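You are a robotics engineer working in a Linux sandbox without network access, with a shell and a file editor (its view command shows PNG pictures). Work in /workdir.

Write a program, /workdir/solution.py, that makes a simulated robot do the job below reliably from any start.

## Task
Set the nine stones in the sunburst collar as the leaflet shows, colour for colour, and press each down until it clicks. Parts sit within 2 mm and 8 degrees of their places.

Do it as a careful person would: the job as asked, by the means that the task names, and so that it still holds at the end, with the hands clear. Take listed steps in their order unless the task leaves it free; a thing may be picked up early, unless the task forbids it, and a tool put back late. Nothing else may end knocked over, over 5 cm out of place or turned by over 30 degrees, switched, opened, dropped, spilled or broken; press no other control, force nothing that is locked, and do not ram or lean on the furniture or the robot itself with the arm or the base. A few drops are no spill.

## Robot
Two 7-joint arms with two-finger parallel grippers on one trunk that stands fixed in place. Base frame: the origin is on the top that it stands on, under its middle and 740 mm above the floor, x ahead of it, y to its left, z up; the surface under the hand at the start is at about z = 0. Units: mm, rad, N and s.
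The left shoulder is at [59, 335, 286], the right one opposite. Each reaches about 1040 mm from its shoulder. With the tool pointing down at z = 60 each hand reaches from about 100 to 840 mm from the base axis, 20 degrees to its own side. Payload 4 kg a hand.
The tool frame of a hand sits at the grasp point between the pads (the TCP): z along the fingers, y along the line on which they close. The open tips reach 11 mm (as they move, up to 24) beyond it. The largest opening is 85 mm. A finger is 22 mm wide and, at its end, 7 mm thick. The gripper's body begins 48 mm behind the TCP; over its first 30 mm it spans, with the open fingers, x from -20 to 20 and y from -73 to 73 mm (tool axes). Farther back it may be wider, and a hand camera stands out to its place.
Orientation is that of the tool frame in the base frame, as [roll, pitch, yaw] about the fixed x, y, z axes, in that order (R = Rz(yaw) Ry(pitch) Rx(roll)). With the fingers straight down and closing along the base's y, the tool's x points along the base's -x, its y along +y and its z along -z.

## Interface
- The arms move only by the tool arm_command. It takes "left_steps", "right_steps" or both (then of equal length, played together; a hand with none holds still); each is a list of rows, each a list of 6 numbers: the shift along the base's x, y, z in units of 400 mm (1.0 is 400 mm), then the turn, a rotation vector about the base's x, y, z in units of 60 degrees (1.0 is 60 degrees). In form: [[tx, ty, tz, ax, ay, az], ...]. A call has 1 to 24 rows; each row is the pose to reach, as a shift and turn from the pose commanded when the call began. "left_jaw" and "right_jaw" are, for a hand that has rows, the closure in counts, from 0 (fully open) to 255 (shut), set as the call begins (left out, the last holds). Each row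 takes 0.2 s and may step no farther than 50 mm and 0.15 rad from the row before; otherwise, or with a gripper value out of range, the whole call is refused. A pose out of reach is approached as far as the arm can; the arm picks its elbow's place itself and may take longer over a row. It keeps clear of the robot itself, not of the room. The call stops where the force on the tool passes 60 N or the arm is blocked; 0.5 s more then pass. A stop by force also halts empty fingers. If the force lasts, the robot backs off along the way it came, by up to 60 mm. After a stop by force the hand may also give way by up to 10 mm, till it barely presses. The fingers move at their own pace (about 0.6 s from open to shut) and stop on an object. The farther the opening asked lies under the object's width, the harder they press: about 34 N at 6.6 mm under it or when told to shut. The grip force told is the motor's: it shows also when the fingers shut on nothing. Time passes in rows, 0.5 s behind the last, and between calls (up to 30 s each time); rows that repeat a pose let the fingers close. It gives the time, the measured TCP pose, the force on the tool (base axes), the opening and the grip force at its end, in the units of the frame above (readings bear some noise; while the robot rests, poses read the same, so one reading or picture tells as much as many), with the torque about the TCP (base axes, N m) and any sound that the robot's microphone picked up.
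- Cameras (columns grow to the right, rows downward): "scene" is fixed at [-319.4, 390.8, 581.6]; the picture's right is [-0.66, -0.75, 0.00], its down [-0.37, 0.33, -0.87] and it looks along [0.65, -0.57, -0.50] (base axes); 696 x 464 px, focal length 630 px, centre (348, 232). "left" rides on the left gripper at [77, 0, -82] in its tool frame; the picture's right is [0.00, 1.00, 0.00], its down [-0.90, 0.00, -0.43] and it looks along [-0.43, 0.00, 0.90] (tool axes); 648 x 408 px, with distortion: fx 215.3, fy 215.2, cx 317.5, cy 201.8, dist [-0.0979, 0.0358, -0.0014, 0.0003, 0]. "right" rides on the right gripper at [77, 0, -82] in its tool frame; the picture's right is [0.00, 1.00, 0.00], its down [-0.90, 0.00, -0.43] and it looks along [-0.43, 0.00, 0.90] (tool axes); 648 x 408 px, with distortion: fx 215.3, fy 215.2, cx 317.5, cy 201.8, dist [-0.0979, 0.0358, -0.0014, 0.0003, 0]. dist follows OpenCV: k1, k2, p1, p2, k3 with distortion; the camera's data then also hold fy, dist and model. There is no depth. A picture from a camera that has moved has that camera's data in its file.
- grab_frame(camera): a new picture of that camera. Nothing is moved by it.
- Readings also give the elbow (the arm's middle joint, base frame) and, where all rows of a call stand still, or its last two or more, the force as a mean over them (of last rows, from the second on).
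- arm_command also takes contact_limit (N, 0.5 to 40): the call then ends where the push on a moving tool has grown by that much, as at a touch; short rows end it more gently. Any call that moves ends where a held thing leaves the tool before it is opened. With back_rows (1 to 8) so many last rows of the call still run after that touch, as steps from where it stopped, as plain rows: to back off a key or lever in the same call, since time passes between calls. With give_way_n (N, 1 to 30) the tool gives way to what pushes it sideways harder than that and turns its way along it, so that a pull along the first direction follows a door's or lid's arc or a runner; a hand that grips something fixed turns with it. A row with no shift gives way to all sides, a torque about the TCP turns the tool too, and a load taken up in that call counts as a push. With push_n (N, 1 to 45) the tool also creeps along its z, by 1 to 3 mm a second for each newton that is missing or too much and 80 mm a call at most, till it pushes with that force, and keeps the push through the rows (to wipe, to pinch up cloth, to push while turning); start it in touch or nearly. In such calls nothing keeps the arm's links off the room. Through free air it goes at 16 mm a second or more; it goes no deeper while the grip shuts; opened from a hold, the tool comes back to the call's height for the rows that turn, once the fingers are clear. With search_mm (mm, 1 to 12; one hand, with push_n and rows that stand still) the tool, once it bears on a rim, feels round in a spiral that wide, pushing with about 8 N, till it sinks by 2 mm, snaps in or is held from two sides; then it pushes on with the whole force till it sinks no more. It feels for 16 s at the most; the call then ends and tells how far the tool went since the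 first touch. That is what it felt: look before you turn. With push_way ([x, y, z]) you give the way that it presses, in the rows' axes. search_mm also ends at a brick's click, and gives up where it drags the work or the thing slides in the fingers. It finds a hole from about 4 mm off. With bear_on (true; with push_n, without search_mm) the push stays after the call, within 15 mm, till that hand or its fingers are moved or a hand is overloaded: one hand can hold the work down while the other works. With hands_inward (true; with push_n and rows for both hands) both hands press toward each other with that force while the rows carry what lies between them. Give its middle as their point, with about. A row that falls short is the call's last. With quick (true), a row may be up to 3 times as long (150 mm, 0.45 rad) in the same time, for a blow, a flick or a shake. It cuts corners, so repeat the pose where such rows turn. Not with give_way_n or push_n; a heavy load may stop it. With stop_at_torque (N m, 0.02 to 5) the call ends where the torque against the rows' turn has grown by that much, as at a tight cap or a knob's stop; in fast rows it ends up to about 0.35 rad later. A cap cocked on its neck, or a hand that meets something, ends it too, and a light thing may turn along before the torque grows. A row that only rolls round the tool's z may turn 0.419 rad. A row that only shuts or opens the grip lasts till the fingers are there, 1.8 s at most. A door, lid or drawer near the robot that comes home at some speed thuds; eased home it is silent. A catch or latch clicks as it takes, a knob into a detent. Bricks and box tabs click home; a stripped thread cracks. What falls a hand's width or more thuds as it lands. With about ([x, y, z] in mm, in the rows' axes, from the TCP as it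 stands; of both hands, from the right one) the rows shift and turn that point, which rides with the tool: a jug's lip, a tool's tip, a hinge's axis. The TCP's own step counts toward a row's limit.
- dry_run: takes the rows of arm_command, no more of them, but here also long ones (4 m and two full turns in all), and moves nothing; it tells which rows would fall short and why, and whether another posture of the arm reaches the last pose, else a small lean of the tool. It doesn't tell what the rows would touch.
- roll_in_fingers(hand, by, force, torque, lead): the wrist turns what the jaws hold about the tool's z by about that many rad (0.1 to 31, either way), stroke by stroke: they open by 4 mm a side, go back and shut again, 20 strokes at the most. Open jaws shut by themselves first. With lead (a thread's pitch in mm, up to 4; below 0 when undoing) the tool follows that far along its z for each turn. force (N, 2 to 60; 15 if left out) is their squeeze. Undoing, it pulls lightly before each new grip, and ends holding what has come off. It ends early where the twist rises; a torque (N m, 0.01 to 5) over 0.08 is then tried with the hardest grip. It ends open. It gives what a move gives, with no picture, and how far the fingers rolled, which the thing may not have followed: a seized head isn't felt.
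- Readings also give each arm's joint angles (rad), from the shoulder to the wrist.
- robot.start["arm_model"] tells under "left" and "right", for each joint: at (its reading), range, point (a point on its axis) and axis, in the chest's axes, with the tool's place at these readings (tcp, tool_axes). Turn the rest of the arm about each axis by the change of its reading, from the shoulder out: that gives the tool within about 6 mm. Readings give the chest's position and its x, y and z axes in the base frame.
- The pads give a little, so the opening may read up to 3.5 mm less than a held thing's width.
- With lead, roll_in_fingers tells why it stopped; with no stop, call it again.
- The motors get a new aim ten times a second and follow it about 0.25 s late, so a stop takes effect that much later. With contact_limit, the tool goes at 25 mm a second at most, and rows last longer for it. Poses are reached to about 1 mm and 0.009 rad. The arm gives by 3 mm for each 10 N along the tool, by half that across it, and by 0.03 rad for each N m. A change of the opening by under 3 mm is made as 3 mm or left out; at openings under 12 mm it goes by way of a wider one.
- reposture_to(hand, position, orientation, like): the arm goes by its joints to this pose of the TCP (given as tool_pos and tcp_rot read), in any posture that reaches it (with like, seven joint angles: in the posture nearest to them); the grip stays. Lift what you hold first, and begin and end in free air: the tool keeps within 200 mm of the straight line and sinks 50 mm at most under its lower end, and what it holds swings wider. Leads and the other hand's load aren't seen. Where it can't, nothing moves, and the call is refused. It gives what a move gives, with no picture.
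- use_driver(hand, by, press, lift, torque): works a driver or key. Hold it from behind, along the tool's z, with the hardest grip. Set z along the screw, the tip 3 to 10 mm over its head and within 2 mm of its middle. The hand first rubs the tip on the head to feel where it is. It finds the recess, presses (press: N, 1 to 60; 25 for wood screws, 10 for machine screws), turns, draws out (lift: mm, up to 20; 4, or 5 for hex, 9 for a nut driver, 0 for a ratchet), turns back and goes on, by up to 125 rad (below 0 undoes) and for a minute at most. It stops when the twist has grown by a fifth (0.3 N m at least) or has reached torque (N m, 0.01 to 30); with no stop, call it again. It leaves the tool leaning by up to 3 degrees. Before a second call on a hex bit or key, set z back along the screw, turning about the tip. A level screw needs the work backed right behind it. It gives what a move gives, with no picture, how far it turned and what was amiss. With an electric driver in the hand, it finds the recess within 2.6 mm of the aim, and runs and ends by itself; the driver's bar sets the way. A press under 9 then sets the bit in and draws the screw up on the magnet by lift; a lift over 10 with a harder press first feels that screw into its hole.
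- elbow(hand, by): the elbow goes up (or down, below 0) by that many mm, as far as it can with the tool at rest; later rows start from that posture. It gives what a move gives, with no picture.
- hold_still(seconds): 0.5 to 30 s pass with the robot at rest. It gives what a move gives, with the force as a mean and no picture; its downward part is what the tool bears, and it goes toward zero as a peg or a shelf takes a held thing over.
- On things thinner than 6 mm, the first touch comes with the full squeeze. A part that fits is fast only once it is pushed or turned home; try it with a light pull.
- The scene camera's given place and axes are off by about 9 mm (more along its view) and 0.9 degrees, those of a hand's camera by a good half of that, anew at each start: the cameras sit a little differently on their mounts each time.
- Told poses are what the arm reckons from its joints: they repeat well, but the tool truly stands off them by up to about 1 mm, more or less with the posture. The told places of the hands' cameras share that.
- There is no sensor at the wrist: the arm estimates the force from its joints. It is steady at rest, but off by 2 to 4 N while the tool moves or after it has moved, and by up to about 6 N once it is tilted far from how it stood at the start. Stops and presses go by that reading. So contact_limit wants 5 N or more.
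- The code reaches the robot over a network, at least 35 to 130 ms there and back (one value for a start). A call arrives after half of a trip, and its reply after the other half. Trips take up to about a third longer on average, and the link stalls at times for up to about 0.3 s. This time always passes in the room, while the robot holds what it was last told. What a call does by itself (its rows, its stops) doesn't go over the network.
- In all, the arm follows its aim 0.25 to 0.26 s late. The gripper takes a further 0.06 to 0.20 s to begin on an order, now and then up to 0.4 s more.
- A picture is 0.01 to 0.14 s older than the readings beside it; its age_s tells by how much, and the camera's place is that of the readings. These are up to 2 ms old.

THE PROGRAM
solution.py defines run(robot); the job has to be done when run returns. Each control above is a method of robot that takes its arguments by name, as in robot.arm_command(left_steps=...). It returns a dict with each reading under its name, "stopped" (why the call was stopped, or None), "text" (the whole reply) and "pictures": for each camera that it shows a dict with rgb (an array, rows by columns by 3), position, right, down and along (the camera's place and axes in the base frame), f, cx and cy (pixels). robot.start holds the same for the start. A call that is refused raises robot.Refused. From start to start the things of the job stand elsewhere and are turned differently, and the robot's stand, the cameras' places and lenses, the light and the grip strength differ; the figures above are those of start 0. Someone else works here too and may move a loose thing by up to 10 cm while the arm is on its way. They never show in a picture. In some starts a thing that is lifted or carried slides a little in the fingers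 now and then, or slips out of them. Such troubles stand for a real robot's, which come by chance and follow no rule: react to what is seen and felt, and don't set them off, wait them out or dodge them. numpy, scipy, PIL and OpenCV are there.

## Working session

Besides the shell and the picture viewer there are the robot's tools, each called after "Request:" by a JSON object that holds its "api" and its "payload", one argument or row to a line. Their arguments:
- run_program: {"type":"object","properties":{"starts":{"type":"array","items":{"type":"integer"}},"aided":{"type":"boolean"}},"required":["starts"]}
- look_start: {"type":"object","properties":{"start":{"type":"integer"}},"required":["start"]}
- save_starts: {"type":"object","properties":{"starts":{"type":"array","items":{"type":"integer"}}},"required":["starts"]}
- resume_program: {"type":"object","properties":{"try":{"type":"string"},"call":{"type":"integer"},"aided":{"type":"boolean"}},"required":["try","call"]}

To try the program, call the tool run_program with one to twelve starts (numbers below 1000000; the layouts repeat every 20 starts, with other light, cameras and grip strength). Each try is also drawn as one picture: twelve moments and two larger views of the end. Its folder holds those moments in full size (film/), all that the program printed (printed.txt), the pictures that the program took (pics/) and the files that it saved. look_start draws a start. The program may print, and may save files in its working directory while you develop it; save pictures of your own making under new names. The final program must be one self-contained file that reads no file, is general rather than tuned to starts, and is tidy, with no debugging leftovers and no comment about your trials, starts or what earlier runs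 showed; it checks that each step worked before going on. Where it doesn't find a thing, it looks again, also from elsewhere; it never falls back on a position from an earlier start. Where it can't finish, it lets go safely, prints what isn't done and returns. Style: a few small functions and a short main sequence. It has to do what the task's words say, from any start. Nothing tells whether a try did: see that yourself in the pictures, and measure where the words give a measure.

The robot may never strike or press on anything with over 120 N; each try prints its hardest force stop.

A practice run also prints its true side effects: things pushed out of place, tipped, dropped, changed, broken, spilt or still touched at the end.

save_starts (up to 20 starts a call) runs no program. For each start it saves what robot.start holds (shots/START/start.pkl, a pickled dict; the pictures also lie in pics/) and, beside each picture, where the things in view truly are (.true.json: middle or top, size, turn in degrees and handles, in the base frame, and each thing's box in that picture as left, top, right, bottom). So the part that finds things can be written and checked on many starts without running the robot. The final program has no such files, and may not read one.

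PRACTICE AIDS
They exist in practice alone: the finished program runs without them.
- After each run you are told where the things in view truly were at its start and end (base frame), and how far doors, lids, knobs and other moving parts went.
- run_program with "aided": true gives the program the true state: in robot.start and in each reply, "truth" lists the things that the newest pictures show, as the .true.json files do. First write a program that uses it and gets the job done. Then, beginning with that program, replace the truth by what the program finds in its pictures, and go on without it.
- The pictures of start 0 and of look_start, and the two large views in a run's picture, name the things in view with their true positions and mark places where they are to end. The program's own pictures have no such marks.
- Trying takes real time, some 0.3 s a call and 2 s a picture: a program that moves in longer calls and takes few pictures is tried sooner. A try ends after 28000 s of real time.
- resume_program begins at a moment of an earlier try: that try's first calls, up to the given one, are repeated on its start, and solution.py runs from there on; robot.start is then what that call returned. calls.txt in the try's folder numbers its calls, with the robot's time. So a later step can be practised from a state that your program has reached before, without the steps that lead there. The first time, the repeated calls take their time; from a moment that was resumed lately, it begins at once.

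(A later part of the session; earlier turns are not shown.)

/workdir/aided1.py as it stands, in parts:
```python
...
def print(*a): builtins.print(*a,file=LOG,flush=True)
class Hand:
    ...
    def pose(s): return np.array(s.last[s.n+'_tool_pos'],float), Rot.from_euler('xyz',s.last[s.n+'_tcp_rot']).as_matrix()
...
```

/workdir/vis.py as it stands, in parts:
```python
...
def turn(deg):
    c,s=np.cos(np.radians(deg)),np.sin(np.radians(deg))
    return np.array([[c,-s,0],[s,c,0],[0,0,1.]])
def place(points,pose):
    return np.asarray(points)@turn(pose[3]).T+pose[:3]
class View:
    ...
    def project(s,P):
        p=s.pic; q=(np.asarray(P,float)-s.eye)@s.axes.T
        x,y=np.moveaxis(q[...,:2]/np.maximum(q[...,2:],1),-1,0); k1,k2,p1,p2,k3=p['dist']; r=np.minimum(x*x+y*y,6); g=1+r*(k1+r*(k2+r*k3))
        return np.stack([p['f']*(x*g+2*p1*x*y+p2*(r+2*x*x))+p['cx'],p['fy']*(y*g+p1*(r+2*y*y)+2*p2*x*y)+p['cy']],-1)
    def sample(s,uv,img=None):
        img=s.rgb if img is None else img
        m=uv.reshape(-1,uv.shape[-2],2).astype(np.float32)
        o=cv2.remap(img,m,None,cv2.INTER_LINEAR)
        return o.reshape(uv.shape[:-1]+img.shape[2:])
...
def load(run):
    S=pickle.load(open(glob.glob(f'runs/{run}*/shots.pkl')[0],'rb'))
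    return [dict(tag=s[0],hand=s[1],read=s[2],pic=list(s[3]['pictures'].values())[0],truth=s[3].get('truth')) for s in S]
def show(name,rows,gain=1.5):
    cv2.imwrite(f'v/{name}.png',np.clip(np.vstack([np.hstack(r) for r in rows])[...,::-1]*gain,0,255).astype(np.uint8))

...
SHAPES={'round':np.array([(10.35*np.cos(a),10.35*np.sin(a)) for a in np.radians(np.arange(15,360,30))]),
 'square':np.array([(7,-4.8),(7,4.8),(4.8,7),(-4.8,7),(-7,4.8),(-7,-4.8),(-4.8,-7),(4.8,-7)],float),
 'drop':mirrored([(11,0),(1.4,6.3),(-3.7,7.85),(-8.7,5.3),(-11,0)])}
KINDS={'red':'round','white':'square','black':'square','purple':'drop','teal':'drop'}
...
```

View /workdir/v/a.png

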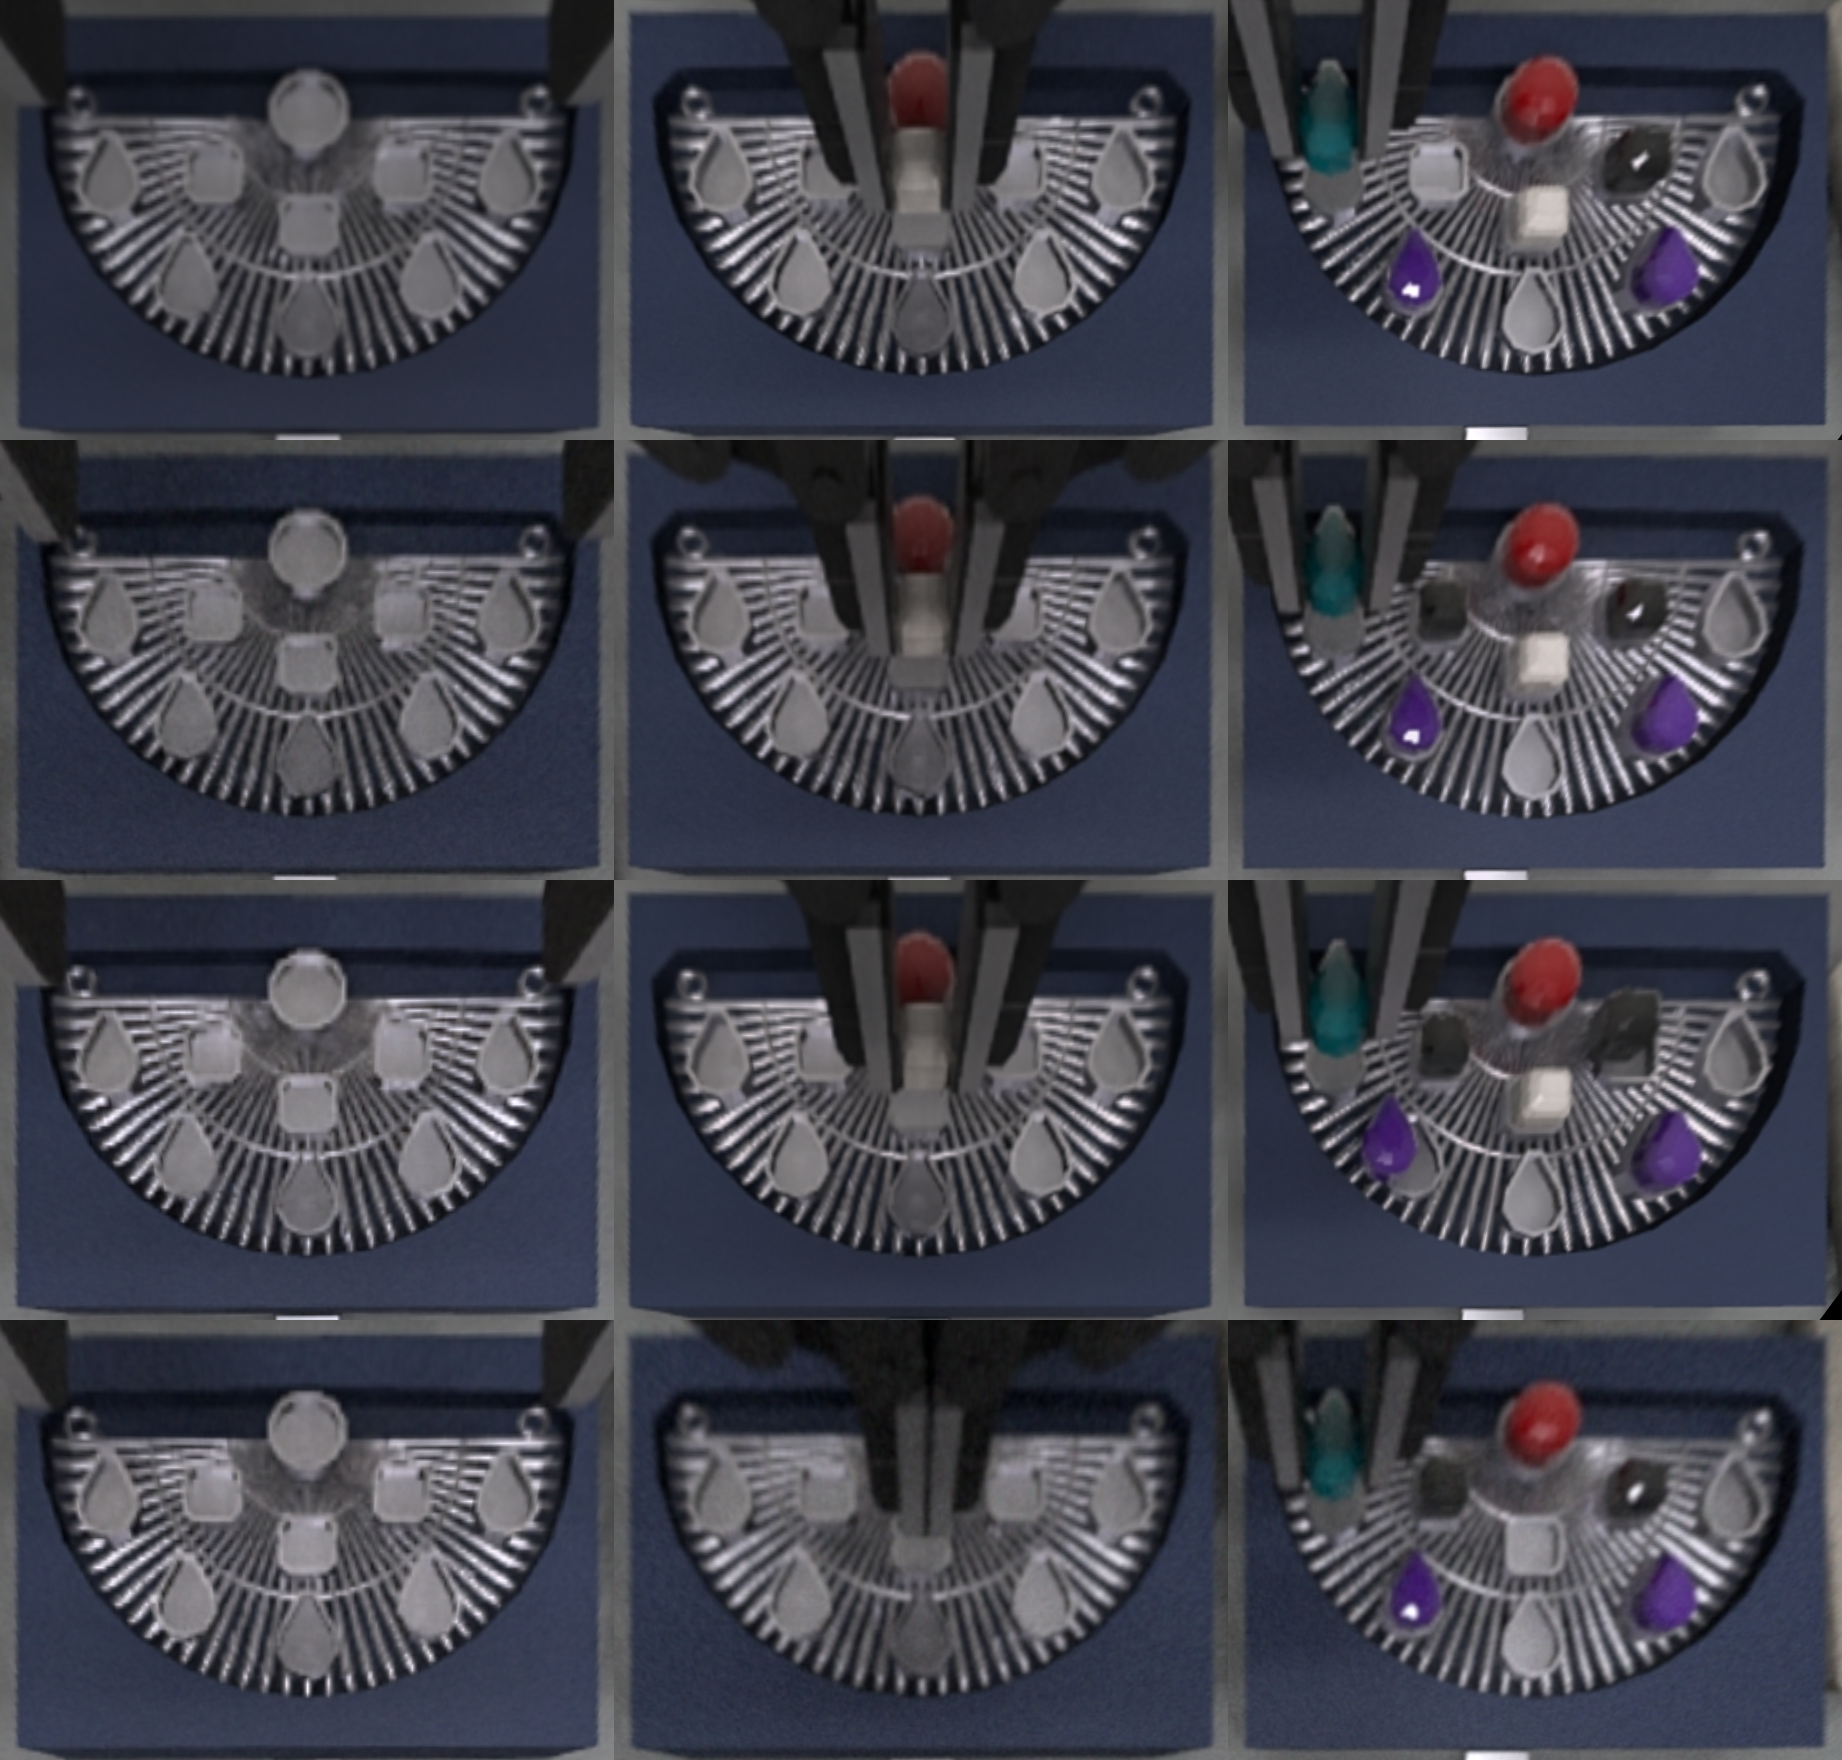

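```bash
cd /workdir && grep -v '^go\|^jump' runs/010_start4/log.txt | cut -c1-150 | tail -50; echo; awk '/== purple/{c++} c==1' runs/010_start4/log.txt | cut -c1-260 | head -30; for s in 2 4 5 9 10 12 14 15; do echo $s; grep -c . runs/010_start$s/log.txt;  grep '^LOST\|^SET False\|^OFF' runs/010_start$s/log.txt | cut -c1-120 | tr '\n' ';'; echo; done
```

```text
purple [65.9        36.78333333 95.08333333] ('drop stone', [249.0, -269.0, 10.0], -60.0, 0)
red [154.15        49.93333333  51.65      ] ('round stone', [324.0, 127.0, 10.0], -118.0, 0)
white [163.83333333 165.31666667 155.21666667] ('square stone', [224.0, 128.0, 10.0], -60.0, 0)
purple [ 87.66666667  55.76666667 142.6       ] ('drop stone', [276.0, 177.0, 10.0], -94.0, 0)
teal [ 69.01666667 127.66666667 133.66666667] ('drop stone', [226.0, 179.0, 10.0], -70.0, 0)
== red ('round stone', [324.0, 127.0, 10.0], -118.0, 0)
LIFT ('round stone', [325.0, 127.0, 50.0], -118.0, 0)
OVER ('round stone', [296.0, -56.0, 50.0], -119.0, 0)
OFF [  0.5  -0.6 -22.6]
SET True (0, 0) ('round stone', [295.0, -54.0, 33.0], -120.0, 0)
== white ('square stone', [224.0, 128.0, 10.0], -60.0, 0)
LIFT ('square stone', [224.0, 129.0, 50.0], -60.0, 0)
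OVER ('square stone', [261.0, -56.0, 50.0], -90.0, 0)
OFF [  0.7  -0.7 -21.9]
SET True (0, 0) ('square stone', [261.0, -55.0, 33.0], -90.0, 0)
== black ('square stone', [297.0, -265.0, 10.0], -111.0, 0)
LIFT ('square stone', [297.0, -266.0, 50.0], -111.0, 1)
OVER ('square stone', [275.0, -28.0, 49.0], -90.0, 0)
OFF [ -0.7  -0.2 -22.5]
SET True (0, 0) ('square stone', [277.0, -27.0, 33.0], -90.0, 0)
== black ('square stone', [198.0, -276.0, 10.0], -74.0, 0)
LIFT ('square stone', [196.0, -268.0, 49.0], -73.0, 1)
OVER ('square stone', [274.0, -73.0, 50.0], -89.0, 1)
OFF [ -5.8  -0.5 -22.3]
SET False (0, -1.2) ('square stone', [280.0, -76.0, 37.0], -91.0, 0)
== purple ('drop stone', [249.0, -269.0, 10.0], -60.0, 0)
LIFT ('drop stone', [246.0, -263.0, 50.0], -63.0, 0)
OVER ('drop stone', [241.0, -8.0, 50.0], -94.0, 0)
OFF [ -7.5  -0.5 -21.5]
SET False (0, -1.2) ('drop stone', [249.0, -10.0, 36.0], -89.0, 0)
== purple ('drop stone', [276.0, 177.0, 10.0], -94.0, 0)
LIFT ('drop stone', [277.0, 176.0, 49.0], -94.0, 1)
OVER ('drop stone', [246.0, -93.0, 49.0], -91.0, 1)
OFF [  0.8  -0.4 -22.8]
SET True (0, 0) ('drop stone', [245.0, -92.0, 33.0], -90.0, 0)
== teal ('drop stone', [226.0, 179.0, 10.0], -70.0, 0)
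LIFT ('drop stone', [226.0, 179.0, 50.0], -70.0, 0)
OVER ('drop stone', [276.0, 5.0, 49.0], -90.0, 0)
OFF [  0.5   0.1 -23.4]
SET True (0, 0) ('drop stone', [275.0, 5.0, 33.0], -90.0, 0)
== teal ('drop stone', [194.0, -227.0, 10.0], -99.0, 0)
LIFT ('drop stone', [196.0, -218.0, 49.0], -110.0, 0)
OVER ('drop stone', [236.0, -45.0, 49.0], -101.0, 0)
OFF [ -1.   -1.2 -22. ]
SET False (0, -1.2) ('drop stone', [237.0, -46.0, 36.0], -90.0, 1)
== teal ('drop stone', [243.0, -219.0, 10.0], -55.0, 0)
LIFT ('drop stone', [239.0, -215.0, 51.0], -58.0, 0)
OVER ('drop stone', [270.0, -106.0, 50.0], -93.0, 0)
OFF [ -8.8  -0.8 -22.4]
SET False (0, -1.2) ('drop stone', [279.0, -107.0, 36.0], -90.0, 0)

== purple ('drop stone', [249.0, -269.0, 10.0], -60.0, 0)
go l [ 249. -269.   80.] 30 err [ 2.9  9.9 -1. ] [ 0.003 -0.002 -0.005] w 34.7 0.1 F [-0.1, -0.5, -0.4] t 152.9 [ 1.   1.  -0.5  1.1  0.5  1.2  1.1] []
go l [ 249.  -269.    32.5] 30 err [ 3.5 10.1 -1.1] [ 0.    -0.002 -0.007] w 34.7 0.2 F [-0.8, -1.7, 0.7] t 153.9 [ 1.   1.1 -0.5  1.1  0.5  1.1  1.1] []
go l [ 249.  -269.    32.5] 30 err [ 3.  10.1 -1. ] [ 0.    -0.002 -0.007] w 15.2 30.6 F [-0.7, -1.5, 0.6] t 155.4 [ 1.   1.1 -0.5  1.1  0.5  1.1  1.1] []
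go l [ 249. -269.   72.] 30 err [ 3.2 10.6 -1.3] [ 0.    -0.002 -0.007] w 15.2 30.4 F [0.2, -1.0, -0.8] t 156.2 [ 1.   1.  -0.5  1.1  0.5  1.1  1.1] []
LIFT ('drop stone', [246.0, -263.0, 50.0], -63.0, 0)
go l [245.4 -17.9  72. ] 0 err [ 3.1 10.4 -0.5] [-0.002 -0.002 -0.011] w 15.2 30.5 F [0.3, -1.0, -0.8] t 158.4 [ 0.6  0.7 -0.7  2.   0.6  0.7  1.5] []
OVER ('drop stone', [241.0, -8.0, 50.0], -94.0, 0)
OFF [ -7.5  -0.5 -21.5]
go l [252.9 -17.4  62. ] 4 err [ 3.  10.3 -1.3] [ 0.001 -0.001 -0.007] w 15.2 30.5 F [-0.8, 0.0, 0.2] t 159.2 [ 0.6  0.7 -0.6  2.   0.6  0.7  1.4] []
go l [252.9 -17.4  57.9] 4 err [ 3.6 10.5  0. ] [-0.    -0.002 -0.009] w 15.2 31.1 F [0.5, 0.2, 0.2] t 161.4 [ 0.6  0.7 -0.6  2.   0.6  0.6  1.4] ['stopped in row 8 (left hand): the force on the tool changed by as much as was asked; the commanded pose now li']
go l [254.1 -17.4  62. ] 4 err [ 3.7 10.   0.4] [-0.001 -0.002 -0.007] w 15.2 30.9 F [0.0, -0.4, -1.8] t 162.1 [ 0.6  0.7 -0.6  2.   0.6  0.7  1.4] []
go l [254.1 -17.4  58. ] 4 err [ 3.6 10.7  0. ] [-0.001 -0.002 -0.008] w 15.2 30.9 F [-0.2, -1.1, -0.2] t 164.2 [ 0.6  0.7 -0.6  2.   0.6  0.6  1.4] ['stopped in row 7 (left hand): the force on the tool changed by as much as was asked; the commanded pose now l
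go l [251.7 -17.4  62. ] 4 err [ 2.9 10.2 -0.2] [-0.001 -0.003 -0.008] w 15.2 30.6 F [0.8, -1.3, -1.8] t 165.0 [ 0.6  0.7 -0.6  2.   0.6  0.7  1.4] []
go l [251.7 -17.4  57.8] 4 err [ 3.4 10.3  0. ] [ 0.001 -0.002 -0.008] w 15.2 30.9 F [0.3, -0.3, -0.4] t 167.2 [ 0.6  0.7 -0.6  2.   0.6  0.6  1.4] ['stopped in row 8 (left hand): the force on the tool changed by as much as was asked; the commanded pose now li
go l [252.9 -16.2  62. ] 4 err [ 3.2 10.1  0. ] [-0.001 -0.002 -0.007] w 15.2 30.9 F [0.4, -0.9, -0.6] t 168.0 [ 0.6  0.7 -0.6  2.   0.6  0.7  1.4] []
go l [252.9 -16.2  57.9] 4 err [ 3.6 10.7  0. ] [-0.001 -0.002 -0.008] w 15.2 30.5 F [-0.2, -0.9, 1.7] t 169.8 [ 0.6  0.7 -0.6  2.   0.6  0.6  1.4] ['stopped in row 6 (left hand): the force on the tool changed by as much as was asked; the commanded pose now li
go l [252.9 -18.6  62. ] 4 err [ 3.3 10.   0.4] [-0.001 -0.002 -0.007] w 15.2 31.2 F [-0.3, -0.6, -0.2] t 170.6 [ 0.6  0.7 -0.6  2.   0.6  0.7  1.4] []
go l [252.9 -18.6  57.9] 4 err [ 3.6 10.3  0. ] [-0.001 -0.002 -0.008] w 15.2 30.7 F [0.2, -1.5, 1.3] t 172.7 [ 0.6  0.7 -0.6  2.   0.6  0.6  1.4] ['stopped in row 8 (left hand): the force on the tool changed by as much as was asked; the commanded pose now li'
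go l [252.9 -18.6  56.3] 4 err [4.7 9.7 0. ] [-0.003 -0.003 -0.01 ] w 14.7 30.4 F [0.4, -1.3, 0.6] t 176.3 [ 0.6  0.7 -0.6  2.   0.7  0.6  1.4] ['stopped in row 15 (left hand): the force on the tool changed by as much as was asked; the commanded pose now l']
SET False (0, -1.2) ('drop stone', [249.0, -10.0, 36.0], -89.0, 0)
go l [252.9 -18.6  56.3] 4 err [ 3.3 10.4  0. ] [-0.003 -0.003 -0.01 ] w 23.7 0.0 F [0.5, -1.6, -0.4] t 177.8 [ 0.6  0.7 -0.6  2.   0.7  0.6  1.4] []
go l [252.9 -17.4  80. ] 4 err [ 3.2 10.4  0.2] [-0.005 -0.003 -0.01 ] w 23.7 0.0 F [0.1, -1.8, -1.1] t 178.5 [ 0.6  0.6 -0.7  2.   0.6  0.7  1.5] []
go l [330.   0. 300.] 0 err [ 3.1 10.1 -0.3] [-0.004 -0.002 -0.009] w 23.7 0.0 F [-0.7, -0.4, 0.3] t 180.3 [ 0.2  0.4 -0.9  1.5  0.3  1.4  2. ] []
go l [260. 480. 320.] 90 err [ 3.6  9.6 -0.6] [ 0.011 -0.002 -0.009] w 23.7 0.0 F [0.3, -1.4, -0.4] t 184.2 [-0.7 -0.1 -0.   1.9  0.   1.3  2.2] []
go r [330.   0. 300.] 0 err [ 0.1 -0.9  0.7] [-0.004  0.004 -0.001] w 22.1 0.1 F [0.3, -1.7, 2.3] t 188.1 [ 0.3  0.4 -0.9  1.5  0.3  1.4  1.9] []
2
177
OFF [ -0.2   0.  -22.1];OFF [ -0.7   0.  -21.6];OFF [-14.1 -28.4 -37.8];LOST;LOSTAT [('square stone', [382.0, -258.0, 10.0], -107.0, 0), ('square stone', [311.0, -55.0, 33.0], -90.0, 0), ('square s;OFF [  0.8   0.5 -20.8];SET False (0, 0) ('square stone', [326.0, -84.0, 34.0], -90.0, 0);OFF [  0.3   0.2 -21.5];OFF [ -0.6   0.1 -21.4];OFF [ -0.2   0.4 -21.3];OFF [  0.1  -0.9 -22.2];OFF [ -0.9   1.  -21.9];
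4
212
OFF [  0.5  -0.6 -22.6];OFF [  0.7  -0.7 -21.9];OFF [ -0.7  -0.2 -22.5];OFF [ -5.8  -0.5 -22.3];SET False (0, -1.2) ('square stone', [280.0, -76.0, 37.0], -91.0, 0);OFF [ -7.5  -0.5 -21.5];SET False (0, -1.2) ('drop stone', [249.0, -10.0, 36.0], -89.0, 0);OFF [  0.8  -0.4 -22.8];OFF [  0.5   0.1 -23.4];OFF [ -1.   -1.2 -22. ];SET False (0, -1.2) ('drop stone', [237.0, -46.0, 36.0], -90.0, 1);OFF [ -8.8  -0.8 -22.4];SET False (0, -1.2) ('drop stone', [279.0, -107.0, 36.0], -90.0, 0);
5
183
OFF [ -1.2  -0.2 -23.4];OFF [   2.3 -202.   -61.7];LOST;LOSTAT [('square stone', [412.0, -201.0, 10.0], -113.0, 0), ('square stone', [217.0, 181.0, 10.0], -50.0, 0), ('square s;OFF [  1.   -0.8 -22.9];OFF [ -1.1  -0.7 -21.7];OFF [  0.3  -0.6 -23. ];OFF [  0.2   0.3 -21.8];OFF [  0.    0.5 -21.7];OFF [  1.   -0.2 -23.4];OFF [  1.1  -0.3 -22.1];
9
171
OFF [ -1.2  -0.6 -22.8];OFF [ -1.2  -0.9 -21.9];OFF [-14.4 -27.7 -39.6];LOST;LOSTAT [('square stone', [226.0, -229.0, 10.0], -125.0, 0), ('square stone', [261.0, -55.0, 33.0], -90.0, 0), ('square s;OFF [-25.2  11.3 -39.1];LOST;LOSTAT [('square stone', [226.0, -226.0, 10.0], -125.0, 0), ('square stone', [261.0, -55.0, 33.0], -90.0, 0), ('square s;OFF [ -52.3 -191.8  -61.4];LOST;LOSTAT [('drop stone', [152.0, -192.0, 10.0], -109.0, 0), ('drop stone', [271.0, 189.0, 10.0], -119.0, 0), ('drop stone';OFF [ -0.5  -0.2 -22.2];OFF [  0.1  -0.6 -23.4];OFF [  2.1 -53.6 -38.3];LOST;LOSTAT [('drop stone', [157.0, -179.0, 10.0], -110.0, 0), ('drop stone', [245.0, -91.0, 33.0], -90.0, 0), ('drop stone',;OFF [-39.3   7.5 -37.8];LOST;LOSTAT [('drop stone', [157.0, -179.0, 10.0], -110.0, 0), ('drop stone', [245.0, -91.0, 33.0], -90.0, 0), ('drop stone',;
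10
182
OFF [ -1.3   0.6 -23.3];OFF [ -0.4   1.1 -21.9];OFF [  0.5  -0.6 -22.3];OFF [ -0.4   0.2 -22.3];OFF [  1.2  -1.  -22.2];OFF [ -0.5  71.9 -45.5];LOST;LOSTAT [('drop stone', [273.0, -119.0, 10.0], -104.0, 0), ('drop stone', [256.0, 295.0, 10.0], -81.0, 0), ('drop stone',;OFF [-31.  -26.4 -44.3];LOST;LOSTAT [('drop stone', [273.0, -119.0, 10.0], -104.0, 0), ('drop stone', [256.0, 295.0, 10.0], -81.0, 0), ('drop stone',;OFF [  0.3   0.3 -23.3];OFF [ -0.7   0.1 -22.2];
12
212
OFF [  0.1  -0.1 -22. ];OFF [ -0.9   0.3 -22.3];OFF [  0.6   0.  -22.1];OFF [ -1.1   0.  -22.3];SET False (0, -1.2) ('square stone', [227.0, -79.0, 36.0], -90.0, 5);OFF [ -1.9  -0.8 -21.9];SET False (0, -1.2) ('drop stone', [196.0, -13.0, 36.0], -90.0, 1);OFF [  0.3   0.5 -21.7];SET False (0, 0) ('drop stone', [196.0, -92.0, 34.0], -90.0, 0);OFF [  0.3   0.5 -20.6];SET False (0, 0) ('drop stone', [226.0, 5.0, 34.0], -90.0, 1);OFF [  2.4  -0.1 -22.6];SET False (0, -1.2) ('drop stone', [184.0, -51.0, 36.0], -89.0, 1);OFF [ -1.9  -0.1 -22.8];SET False (0, -1.2) ('drop stone', [226.0, -112.0, 36.0], -90.0, 1);
14
182
OFF [  0.4  -0.6 -22.9];OFF [ -0.4  -0.5 -21.9];OFF [ -1.4  -0.3 -22. ];SET False (0, 0) ('square stone', [327.0, 23.0, 34.0], -90.0, 1);OFF [ -0.2  -0.6 -21.3];SET False (0, 0) ('square stone', [327.0, -34.0, 34.0], -90.0, 0);OFF [ -0.1  -0.4 -21.7];SET False (0, 0) ('drop stone', [296.0, 31.0, 34.0], -90.0, 0);OFF [  1.1  -0.7 -22.7];OFF [  2.3  -0.8 -22.5];OFF [  0.7  -0.4 -21. ];SET False (0, 0) ('drop stone', [284.0, -6.0, 34.0], -90.0, 0);OFF [  0.5   0.2 -22.8];
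15
182
OFF [ -0.2  -0.1 -22.1];OFF [  0.6   0.1 -21.9];OFF [  1.3  -0.3 -21.3];SET False (0, 0) ('square stone', [326.0, 23.0, 34.0], -90.0, 0);OFF [ -0.1   0.  -19.9];SET False (0, 0) ('square stone', [327.0, -33.0, 34.0], -90.0, 0);OFF [  0.1   0.  -21.7];OFF [  0.   -0.3 -21.9];OFF [  0.8   0.6 -21.8];OFF [  1.2   1.6 -21.9];OFF [  1.4   0.8 -22.2];
```

```bash
cd /workdir && cat >> vis.py <<'E'

SYM={'round':30,'square':90,'drop':360}
GIRDLE=[8.]
def body(colour):
    poly=SHAPES[KINDS[colour]]
    rings=[(1,GIRDLE[0]),(.55,12)]+[(1,0)]*(colour!='white')
    return np.array([(x*k,y*k,z) for k,z in rings for x,y in poly])
def contrast(view,points,ref,gap,n=64):
    hull=cv2.convexHull(view.project(points).astype(np.float32))[:,0].astype(float)
    side=np.roll(hull,-1,0)-hull; L=np.linalg.norm(side,axis=1)+1e-9
    cnt=np.ceil(L*1.5).astype(int); k=np.repeat(np.arange(len(L)),cnt)
    f=np.concatenate([(np.arange(c)+.5)/c for c in cnt])
    p=hull[k]+side[k]*f[:,None]; nrm=side[k][:,::-1]*[1,-1]/L[k,None]
    d=np.linalg.norm(view.sample(p+gap*np.array([nrm,-nrm]))-ref,axis=-1)
    return d[0]-d[1],(L/cnt)[k],nrm
def fit_stone(view,colour,pose,search=True):
    B=body(colour); sym=SYM[KINDS[colour]]
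    ref=np.median(view.sample(view.project(place(B[B[:,2]>1]*[.7,.7,1],pose))[None])[0],0)
    def cost(x,gap):
        d,w,_=contrast(view,place(B,[x[0],x[1],pose[2],x[2]*5]),ref,gap)
        return -(np.clip(d,-10,60)*w).sum()/w.sum()
    best=None
    for yaw in (np.arange(0,sym,min(sym/2,30)) if search else [pose[3]]):
        x=np.array([pose[0],pose[1],yaw/5])
        r=minimize(cost,x,args=(2,),method='Nelder-Mead',options=dict(initial_simplex=x+np.r_[np.zeros((1,3)),np.eye(3)*2],xatol=.3,fatol=9))
        if best is None or r.fun<best.fun: best=r
    x=best.x
    r=minimize(cost,x,args=(.8,),method='Nelder-Mead',options=dict(initial_simplex=x+np.r_[np.zeros((1,3)),np.eye(3)*.5],xatol=.03,fatol=9))
    return np.array([r.x[0],r.x[1],pose[2],(r.x[2]*5+sym/2)%sym-sym/2]),-r.fun
E
cat > t5.py <<'E'
from vis import *
import time
np.set_printoptions(suppress=True,linewidth=200)
RUNS=['009']+[f'010_start{s}/../010_start{s}' for s in (2,3,4,5,6,7,9,10,12,13,14,15)]
C=pickle.load(open('cal.pkl','rb'))
E={};tiles=[];FITS=[]
t0=time.time()
for run in RUNS:
    S=load(run)
    for s in S:
        if not s['tag'].startswith('pre'): continue
        k=s['tag'][4:]; m,q,g=C[run,s['hand']]; v=View(s['pic'],m,g)
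        p=np.array(s['read'][s['hand']+'_tool_pos'])
        T=[t for t in s['truth'] if t['name'].startswith(KINDS[k])]; t=min(T,key=lambda t:np.linalg.norm(np.array(t['centre'][:2])-p[:2]))
        if np.linalg.norm(np.array(t['centre'][:2])-p[:2])>12: continue
        f,sc=fit_stone(v,k,np.array([t['centre'][0]+1.5,t['centre'][1]-1,4,0]))
        sym=SYM[KINDS[k]]
        e=np.r_[(f[:2]-t['centre'][:2])@turn(f[3])[:2,:2],(f[3]-t['yaw']-90+sym/2)%sym-sym/2,sc]
        E.setdefault(k,[]).append(e); FITS.append((run,k,v,f))
        u=v.project(f[:3]+[0,0,6]).astype(int); im=cv2.resize(v.raw[u[1]-19:u[1]+19,u[0]-16:u[0]+16],None,fx=5,fy=5,interpolation=cv2.INTER_CUBIC)
        h=cv2.convexHull((((v.project(place(body(k),f))-u+[16,19]+.5)*5-.5)*16).astype(np.int32)); cv2.polylines(im,[h],True,(255,255,0),1,cv2.LINE_8,4); tiles.append(im)
print(time.time()-t0,len(tiles))
for k,e in E.items():
    e=np.array(e); print(k,len(e),e.mean(0).round(2),e.std(0).round(2),e.min(0).round(1),e.max(0).round(1))
show('a',[tiles[i*9:i*9+9] for i in range(6)],1.1)
pickle.dump(FITS,open('fits.pkl','wb'))
E
python t5.py
```

```text
7.789685487747192 114
red 13 [-0.3  -0.12 -0.3  33.83] [0.91 0.6  3.21 4.89] [-1.5 -1.3 -8.1 26.4] [ 1.7  0.6  3.1 47.9]
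white 13 [-0.41 -0.14 -0.37 43.9 ] [0.73 0.71 0.88 5.23] [-1.6 -1.3 -1.7 34.9] [ 1.2  1.5  1.2 50.7]
black 25 [-0.25 -0.   -0.24 45.63] [0.6  0.82 1.56 5.65] [-1.6 -1.3 -2.6 32.9] [ 0.8  1.7  3.8 54.4]
purple 25 [-0.29  0.18  0.24 30.02] [0.74 0.7  0.99 5.51] [-1.6 -1.1 -1.9 17.1] [ 1.1  1.8  1.7 43.3]
teal 38 [-0.36  0.06  0.12 25.54] [0.58 0.61 1.25 4.28] [-1.3 -0.9 -2.5 17.1] [ 1.3  1.4  3.7 34.1]
```

View /workdir/v/a.png

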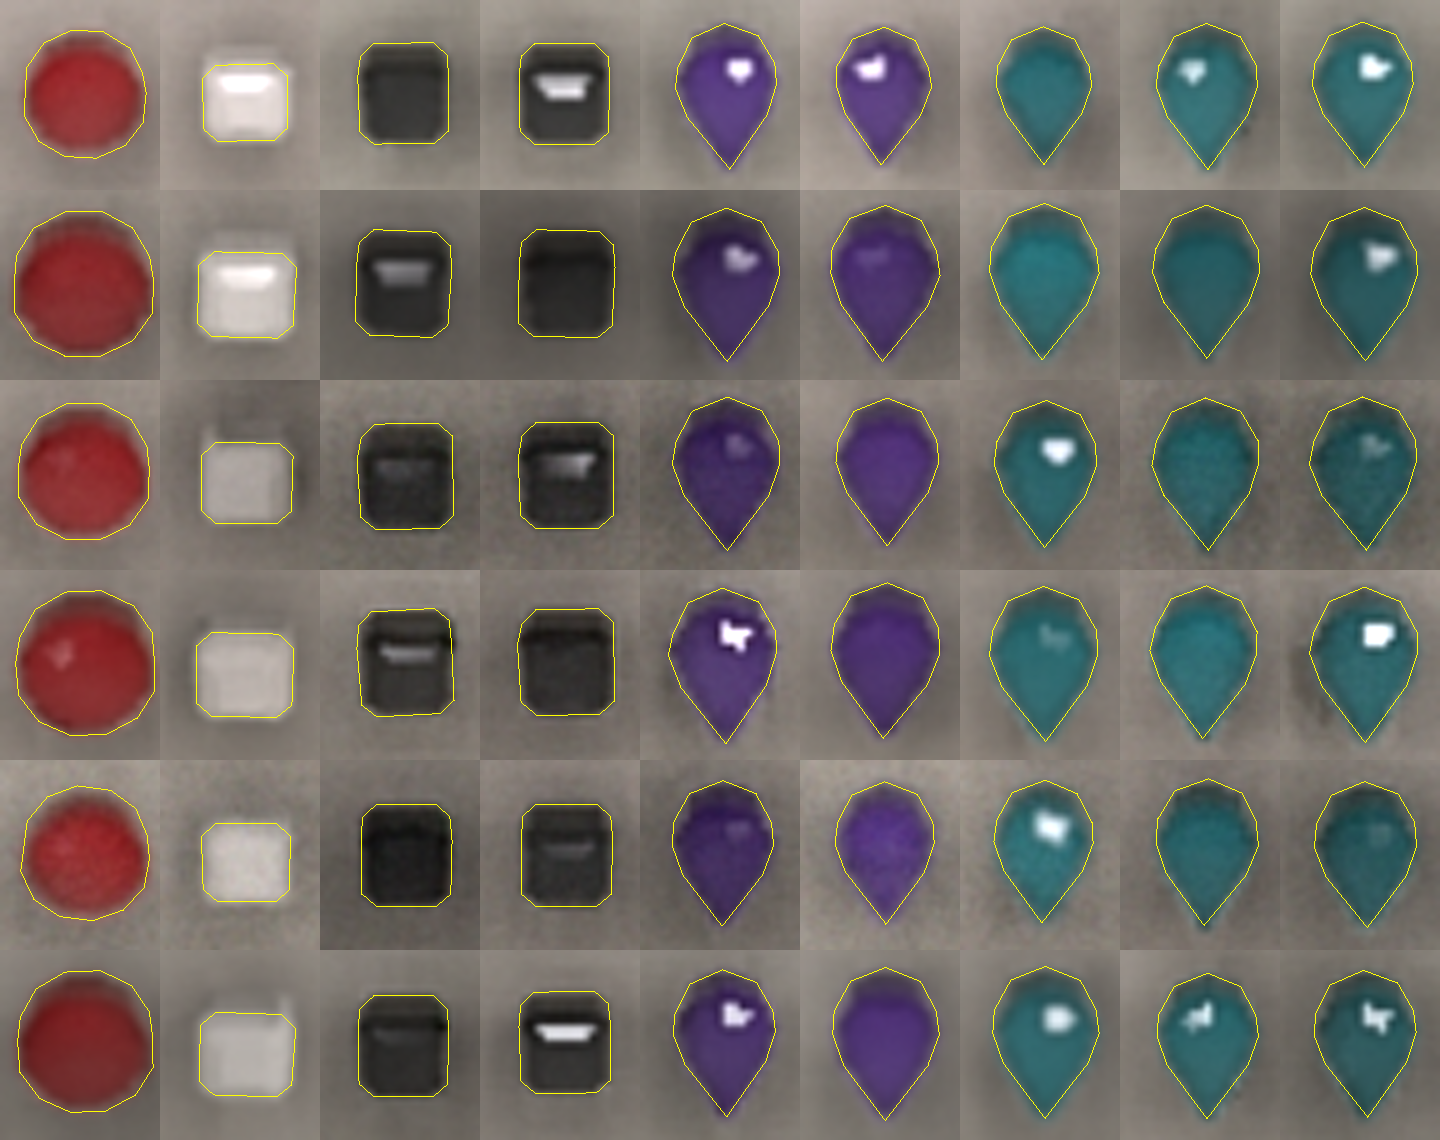

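```bash
cd /workdir && cat >> vis.py <<'E'

def fit_held(view,colour,tcp,yaw,depth):
    B=body(colour)
    def at(x): return place(place(B,[x[0],x[1],-depth,x[2]*5]),[*tcp,yaw])
    ref=np.median(view.sample(view.project(at([0,0,0])[B[:,2]>10])[None])[0],0)
    def cost(x,gap):
        d,w,n=contrast(view,at(x),ref,gap); w=w*np.clip(abs(n[:,1])*3,0,1)
        return -(np.clip(d,-10,40)*w).sum()/w.sum()+x[1]**2*.5+x[2]**2*2
    x=np.array([min(np.arange(-5,5,.4),key=lambda a:cost([a,0,0],.8)),0,0])
    r=minimize(cost,x,args=(.8,),method='Nelder-Mead',options=dict(initial_simplex=x+np.r_[np.zeros((1,3)),np.eye(3)*.5],xatol=.03,fatol=9))
    return r.x*[1,1,5],-r.fun,at(r.x)
def tool(s):
    h=s['hand']; R=Rot.from_euler('xyz',s['read'][h+'_tcp_rot']).as_matrix()
    return np.array(s['read'][h+'_tool_pos']),np.degrees(np.arctan2(-R[1,0],-R[0,0]))
E
cat > t6.py <<'E'
from vis import *
import time
np.set_printoptions(suppress=True,linewidth=200)
RUNS=['009']+[f'010_start{s}/../010_start{s}' for s in (2,3,4,5,6,7,9,10,12,13,14,15)]
C=pickle.load(open('cal.pkl','rb'))
E={};tiles=[]
for run in RUNS:
    S=load(run)
    for i,s in enumerate(S):
        if not s['tag'].startswith('lift') or S[i+2]['tag']=='lost': continue
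        k=s['tag'][5:]; m,q,g=C[run,s['hand']]
        pa,ya=tool(S[i-1])
        f,_=fit_stone(View(S[i-2]['pic'],m,g),k,np.array([pa[0],pa[1],4,0]))
        pre=(f[:2]-pa[:2])@turn(ya)[:2,:2]
        if abs(pre).max()>4: continue
        out=[]
        for s in S[i:i+2]:
            v=View(s['pic'],m,g); p,y=tool(s)
            x,sc,P=fit_held(v,k,p,y,pa[2]-4); out.append([*x,sc])
            u=v.project(p+[0,0,-22]).astype(int); im=cv2.resize(v.raw[u[1]-22:u[1]+22,u[0]-20:u[0]+20],None,fx=4,fy=4,interpolation=cv2.INTER_CUBIC)
            h=cv2.convexHull((((v.project(P)-u+[20,22]+.5)*4-.5)*16).astype(np.int32)); cv2.polylines(im,[h],True,(255,255,0),1,cv2.LINE_8,4); tiles.append((k,im))
        E.setdefault(k,[]).append([out[0][0]-pre[0],*out[0][1:],out[1][0]-out[0][0],*out[1][1:]])
for k,e in E.items():
    e=np.array(e); print(k,len(e),'\n',e.mean(0).round(2),'\n',e.std(0).round(2),'\n',e.min(0).round(1),'\n',e.max(0).round(1))
show('a',[[im for kk,im in tiles if kk==k][j:j+10] for k in KINDS for j in (0,10)],1.2)
E
python t6.py
```

```text
red 13 
 [ 0.57  0.18 -0.03 18.89  0.2   0.12  0.01 10.51] 
 [0.89 0.37 0.21 2.2  0.69 0.42 0.4  2.18] 
 [-0.6 -0.2 -0.5 16.2 -1.2 -0.6 -0.9  7.4] 
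 [ 2.6  1.1  0.4 23.4  1.4  0.9  0.6 15.1]
white 12 
 [ 2.2  -0.21  0.15 11.78 -0.89  0.13 -0.54 16.51] 
 [0.99 0.41 1.34 2.79 0.77 1.05 0.79 1.88] 
 [ 0.5 -0.8 -1.7  8.7 -2.3 -1.4 -2.2 12.7] 
 [ 3.5  0.8  1.8 17.5  0.4  1.9  0.8 19.6]
black 22 
 [-0.11  0.23 -0.33 28.38 -0.71  0.11  0.03 18.16] 
 [1.16 0.84 1.24 5.4  0.65 1.21 1.54 3.31] 
 [-4.3 -1.4 -2.6  6.4 -2.1 -1.7 -2.8 13.2] 
 [ 1.3  1.6  1.3 34.6  1.3  2.2  2.4 24.7]
purple 22 
 [ 0.9  -0.04  0.16 22.71 -0.74  0.02  0.09 11.47] 
 [0.96 0.46 0.95 1.85 0.58 0.82 1.29 2.64] 
 [-0.5 -1.4 -1.9 18.5 -1.9 -1.8 -3.1  4.9] 
 [ 4.3  0.7  2.6 25.4  0.3  1.6  2.4 16.4]
teal 33 
 [ 0.69  0.06  0.07 22.58 -0.59  0.15 -0.08 10.24] 
 [0.56 0.36 0.8  2.59 1.09 0.35 1.11 2.95] 
 [-0.7 -0.6 -1.8 14.6 -2.1 -0.9 -3.4  6.3] 
 [ 1.8  0.8  1.5 26.   3.9  0.7  2.1 17.1]
```

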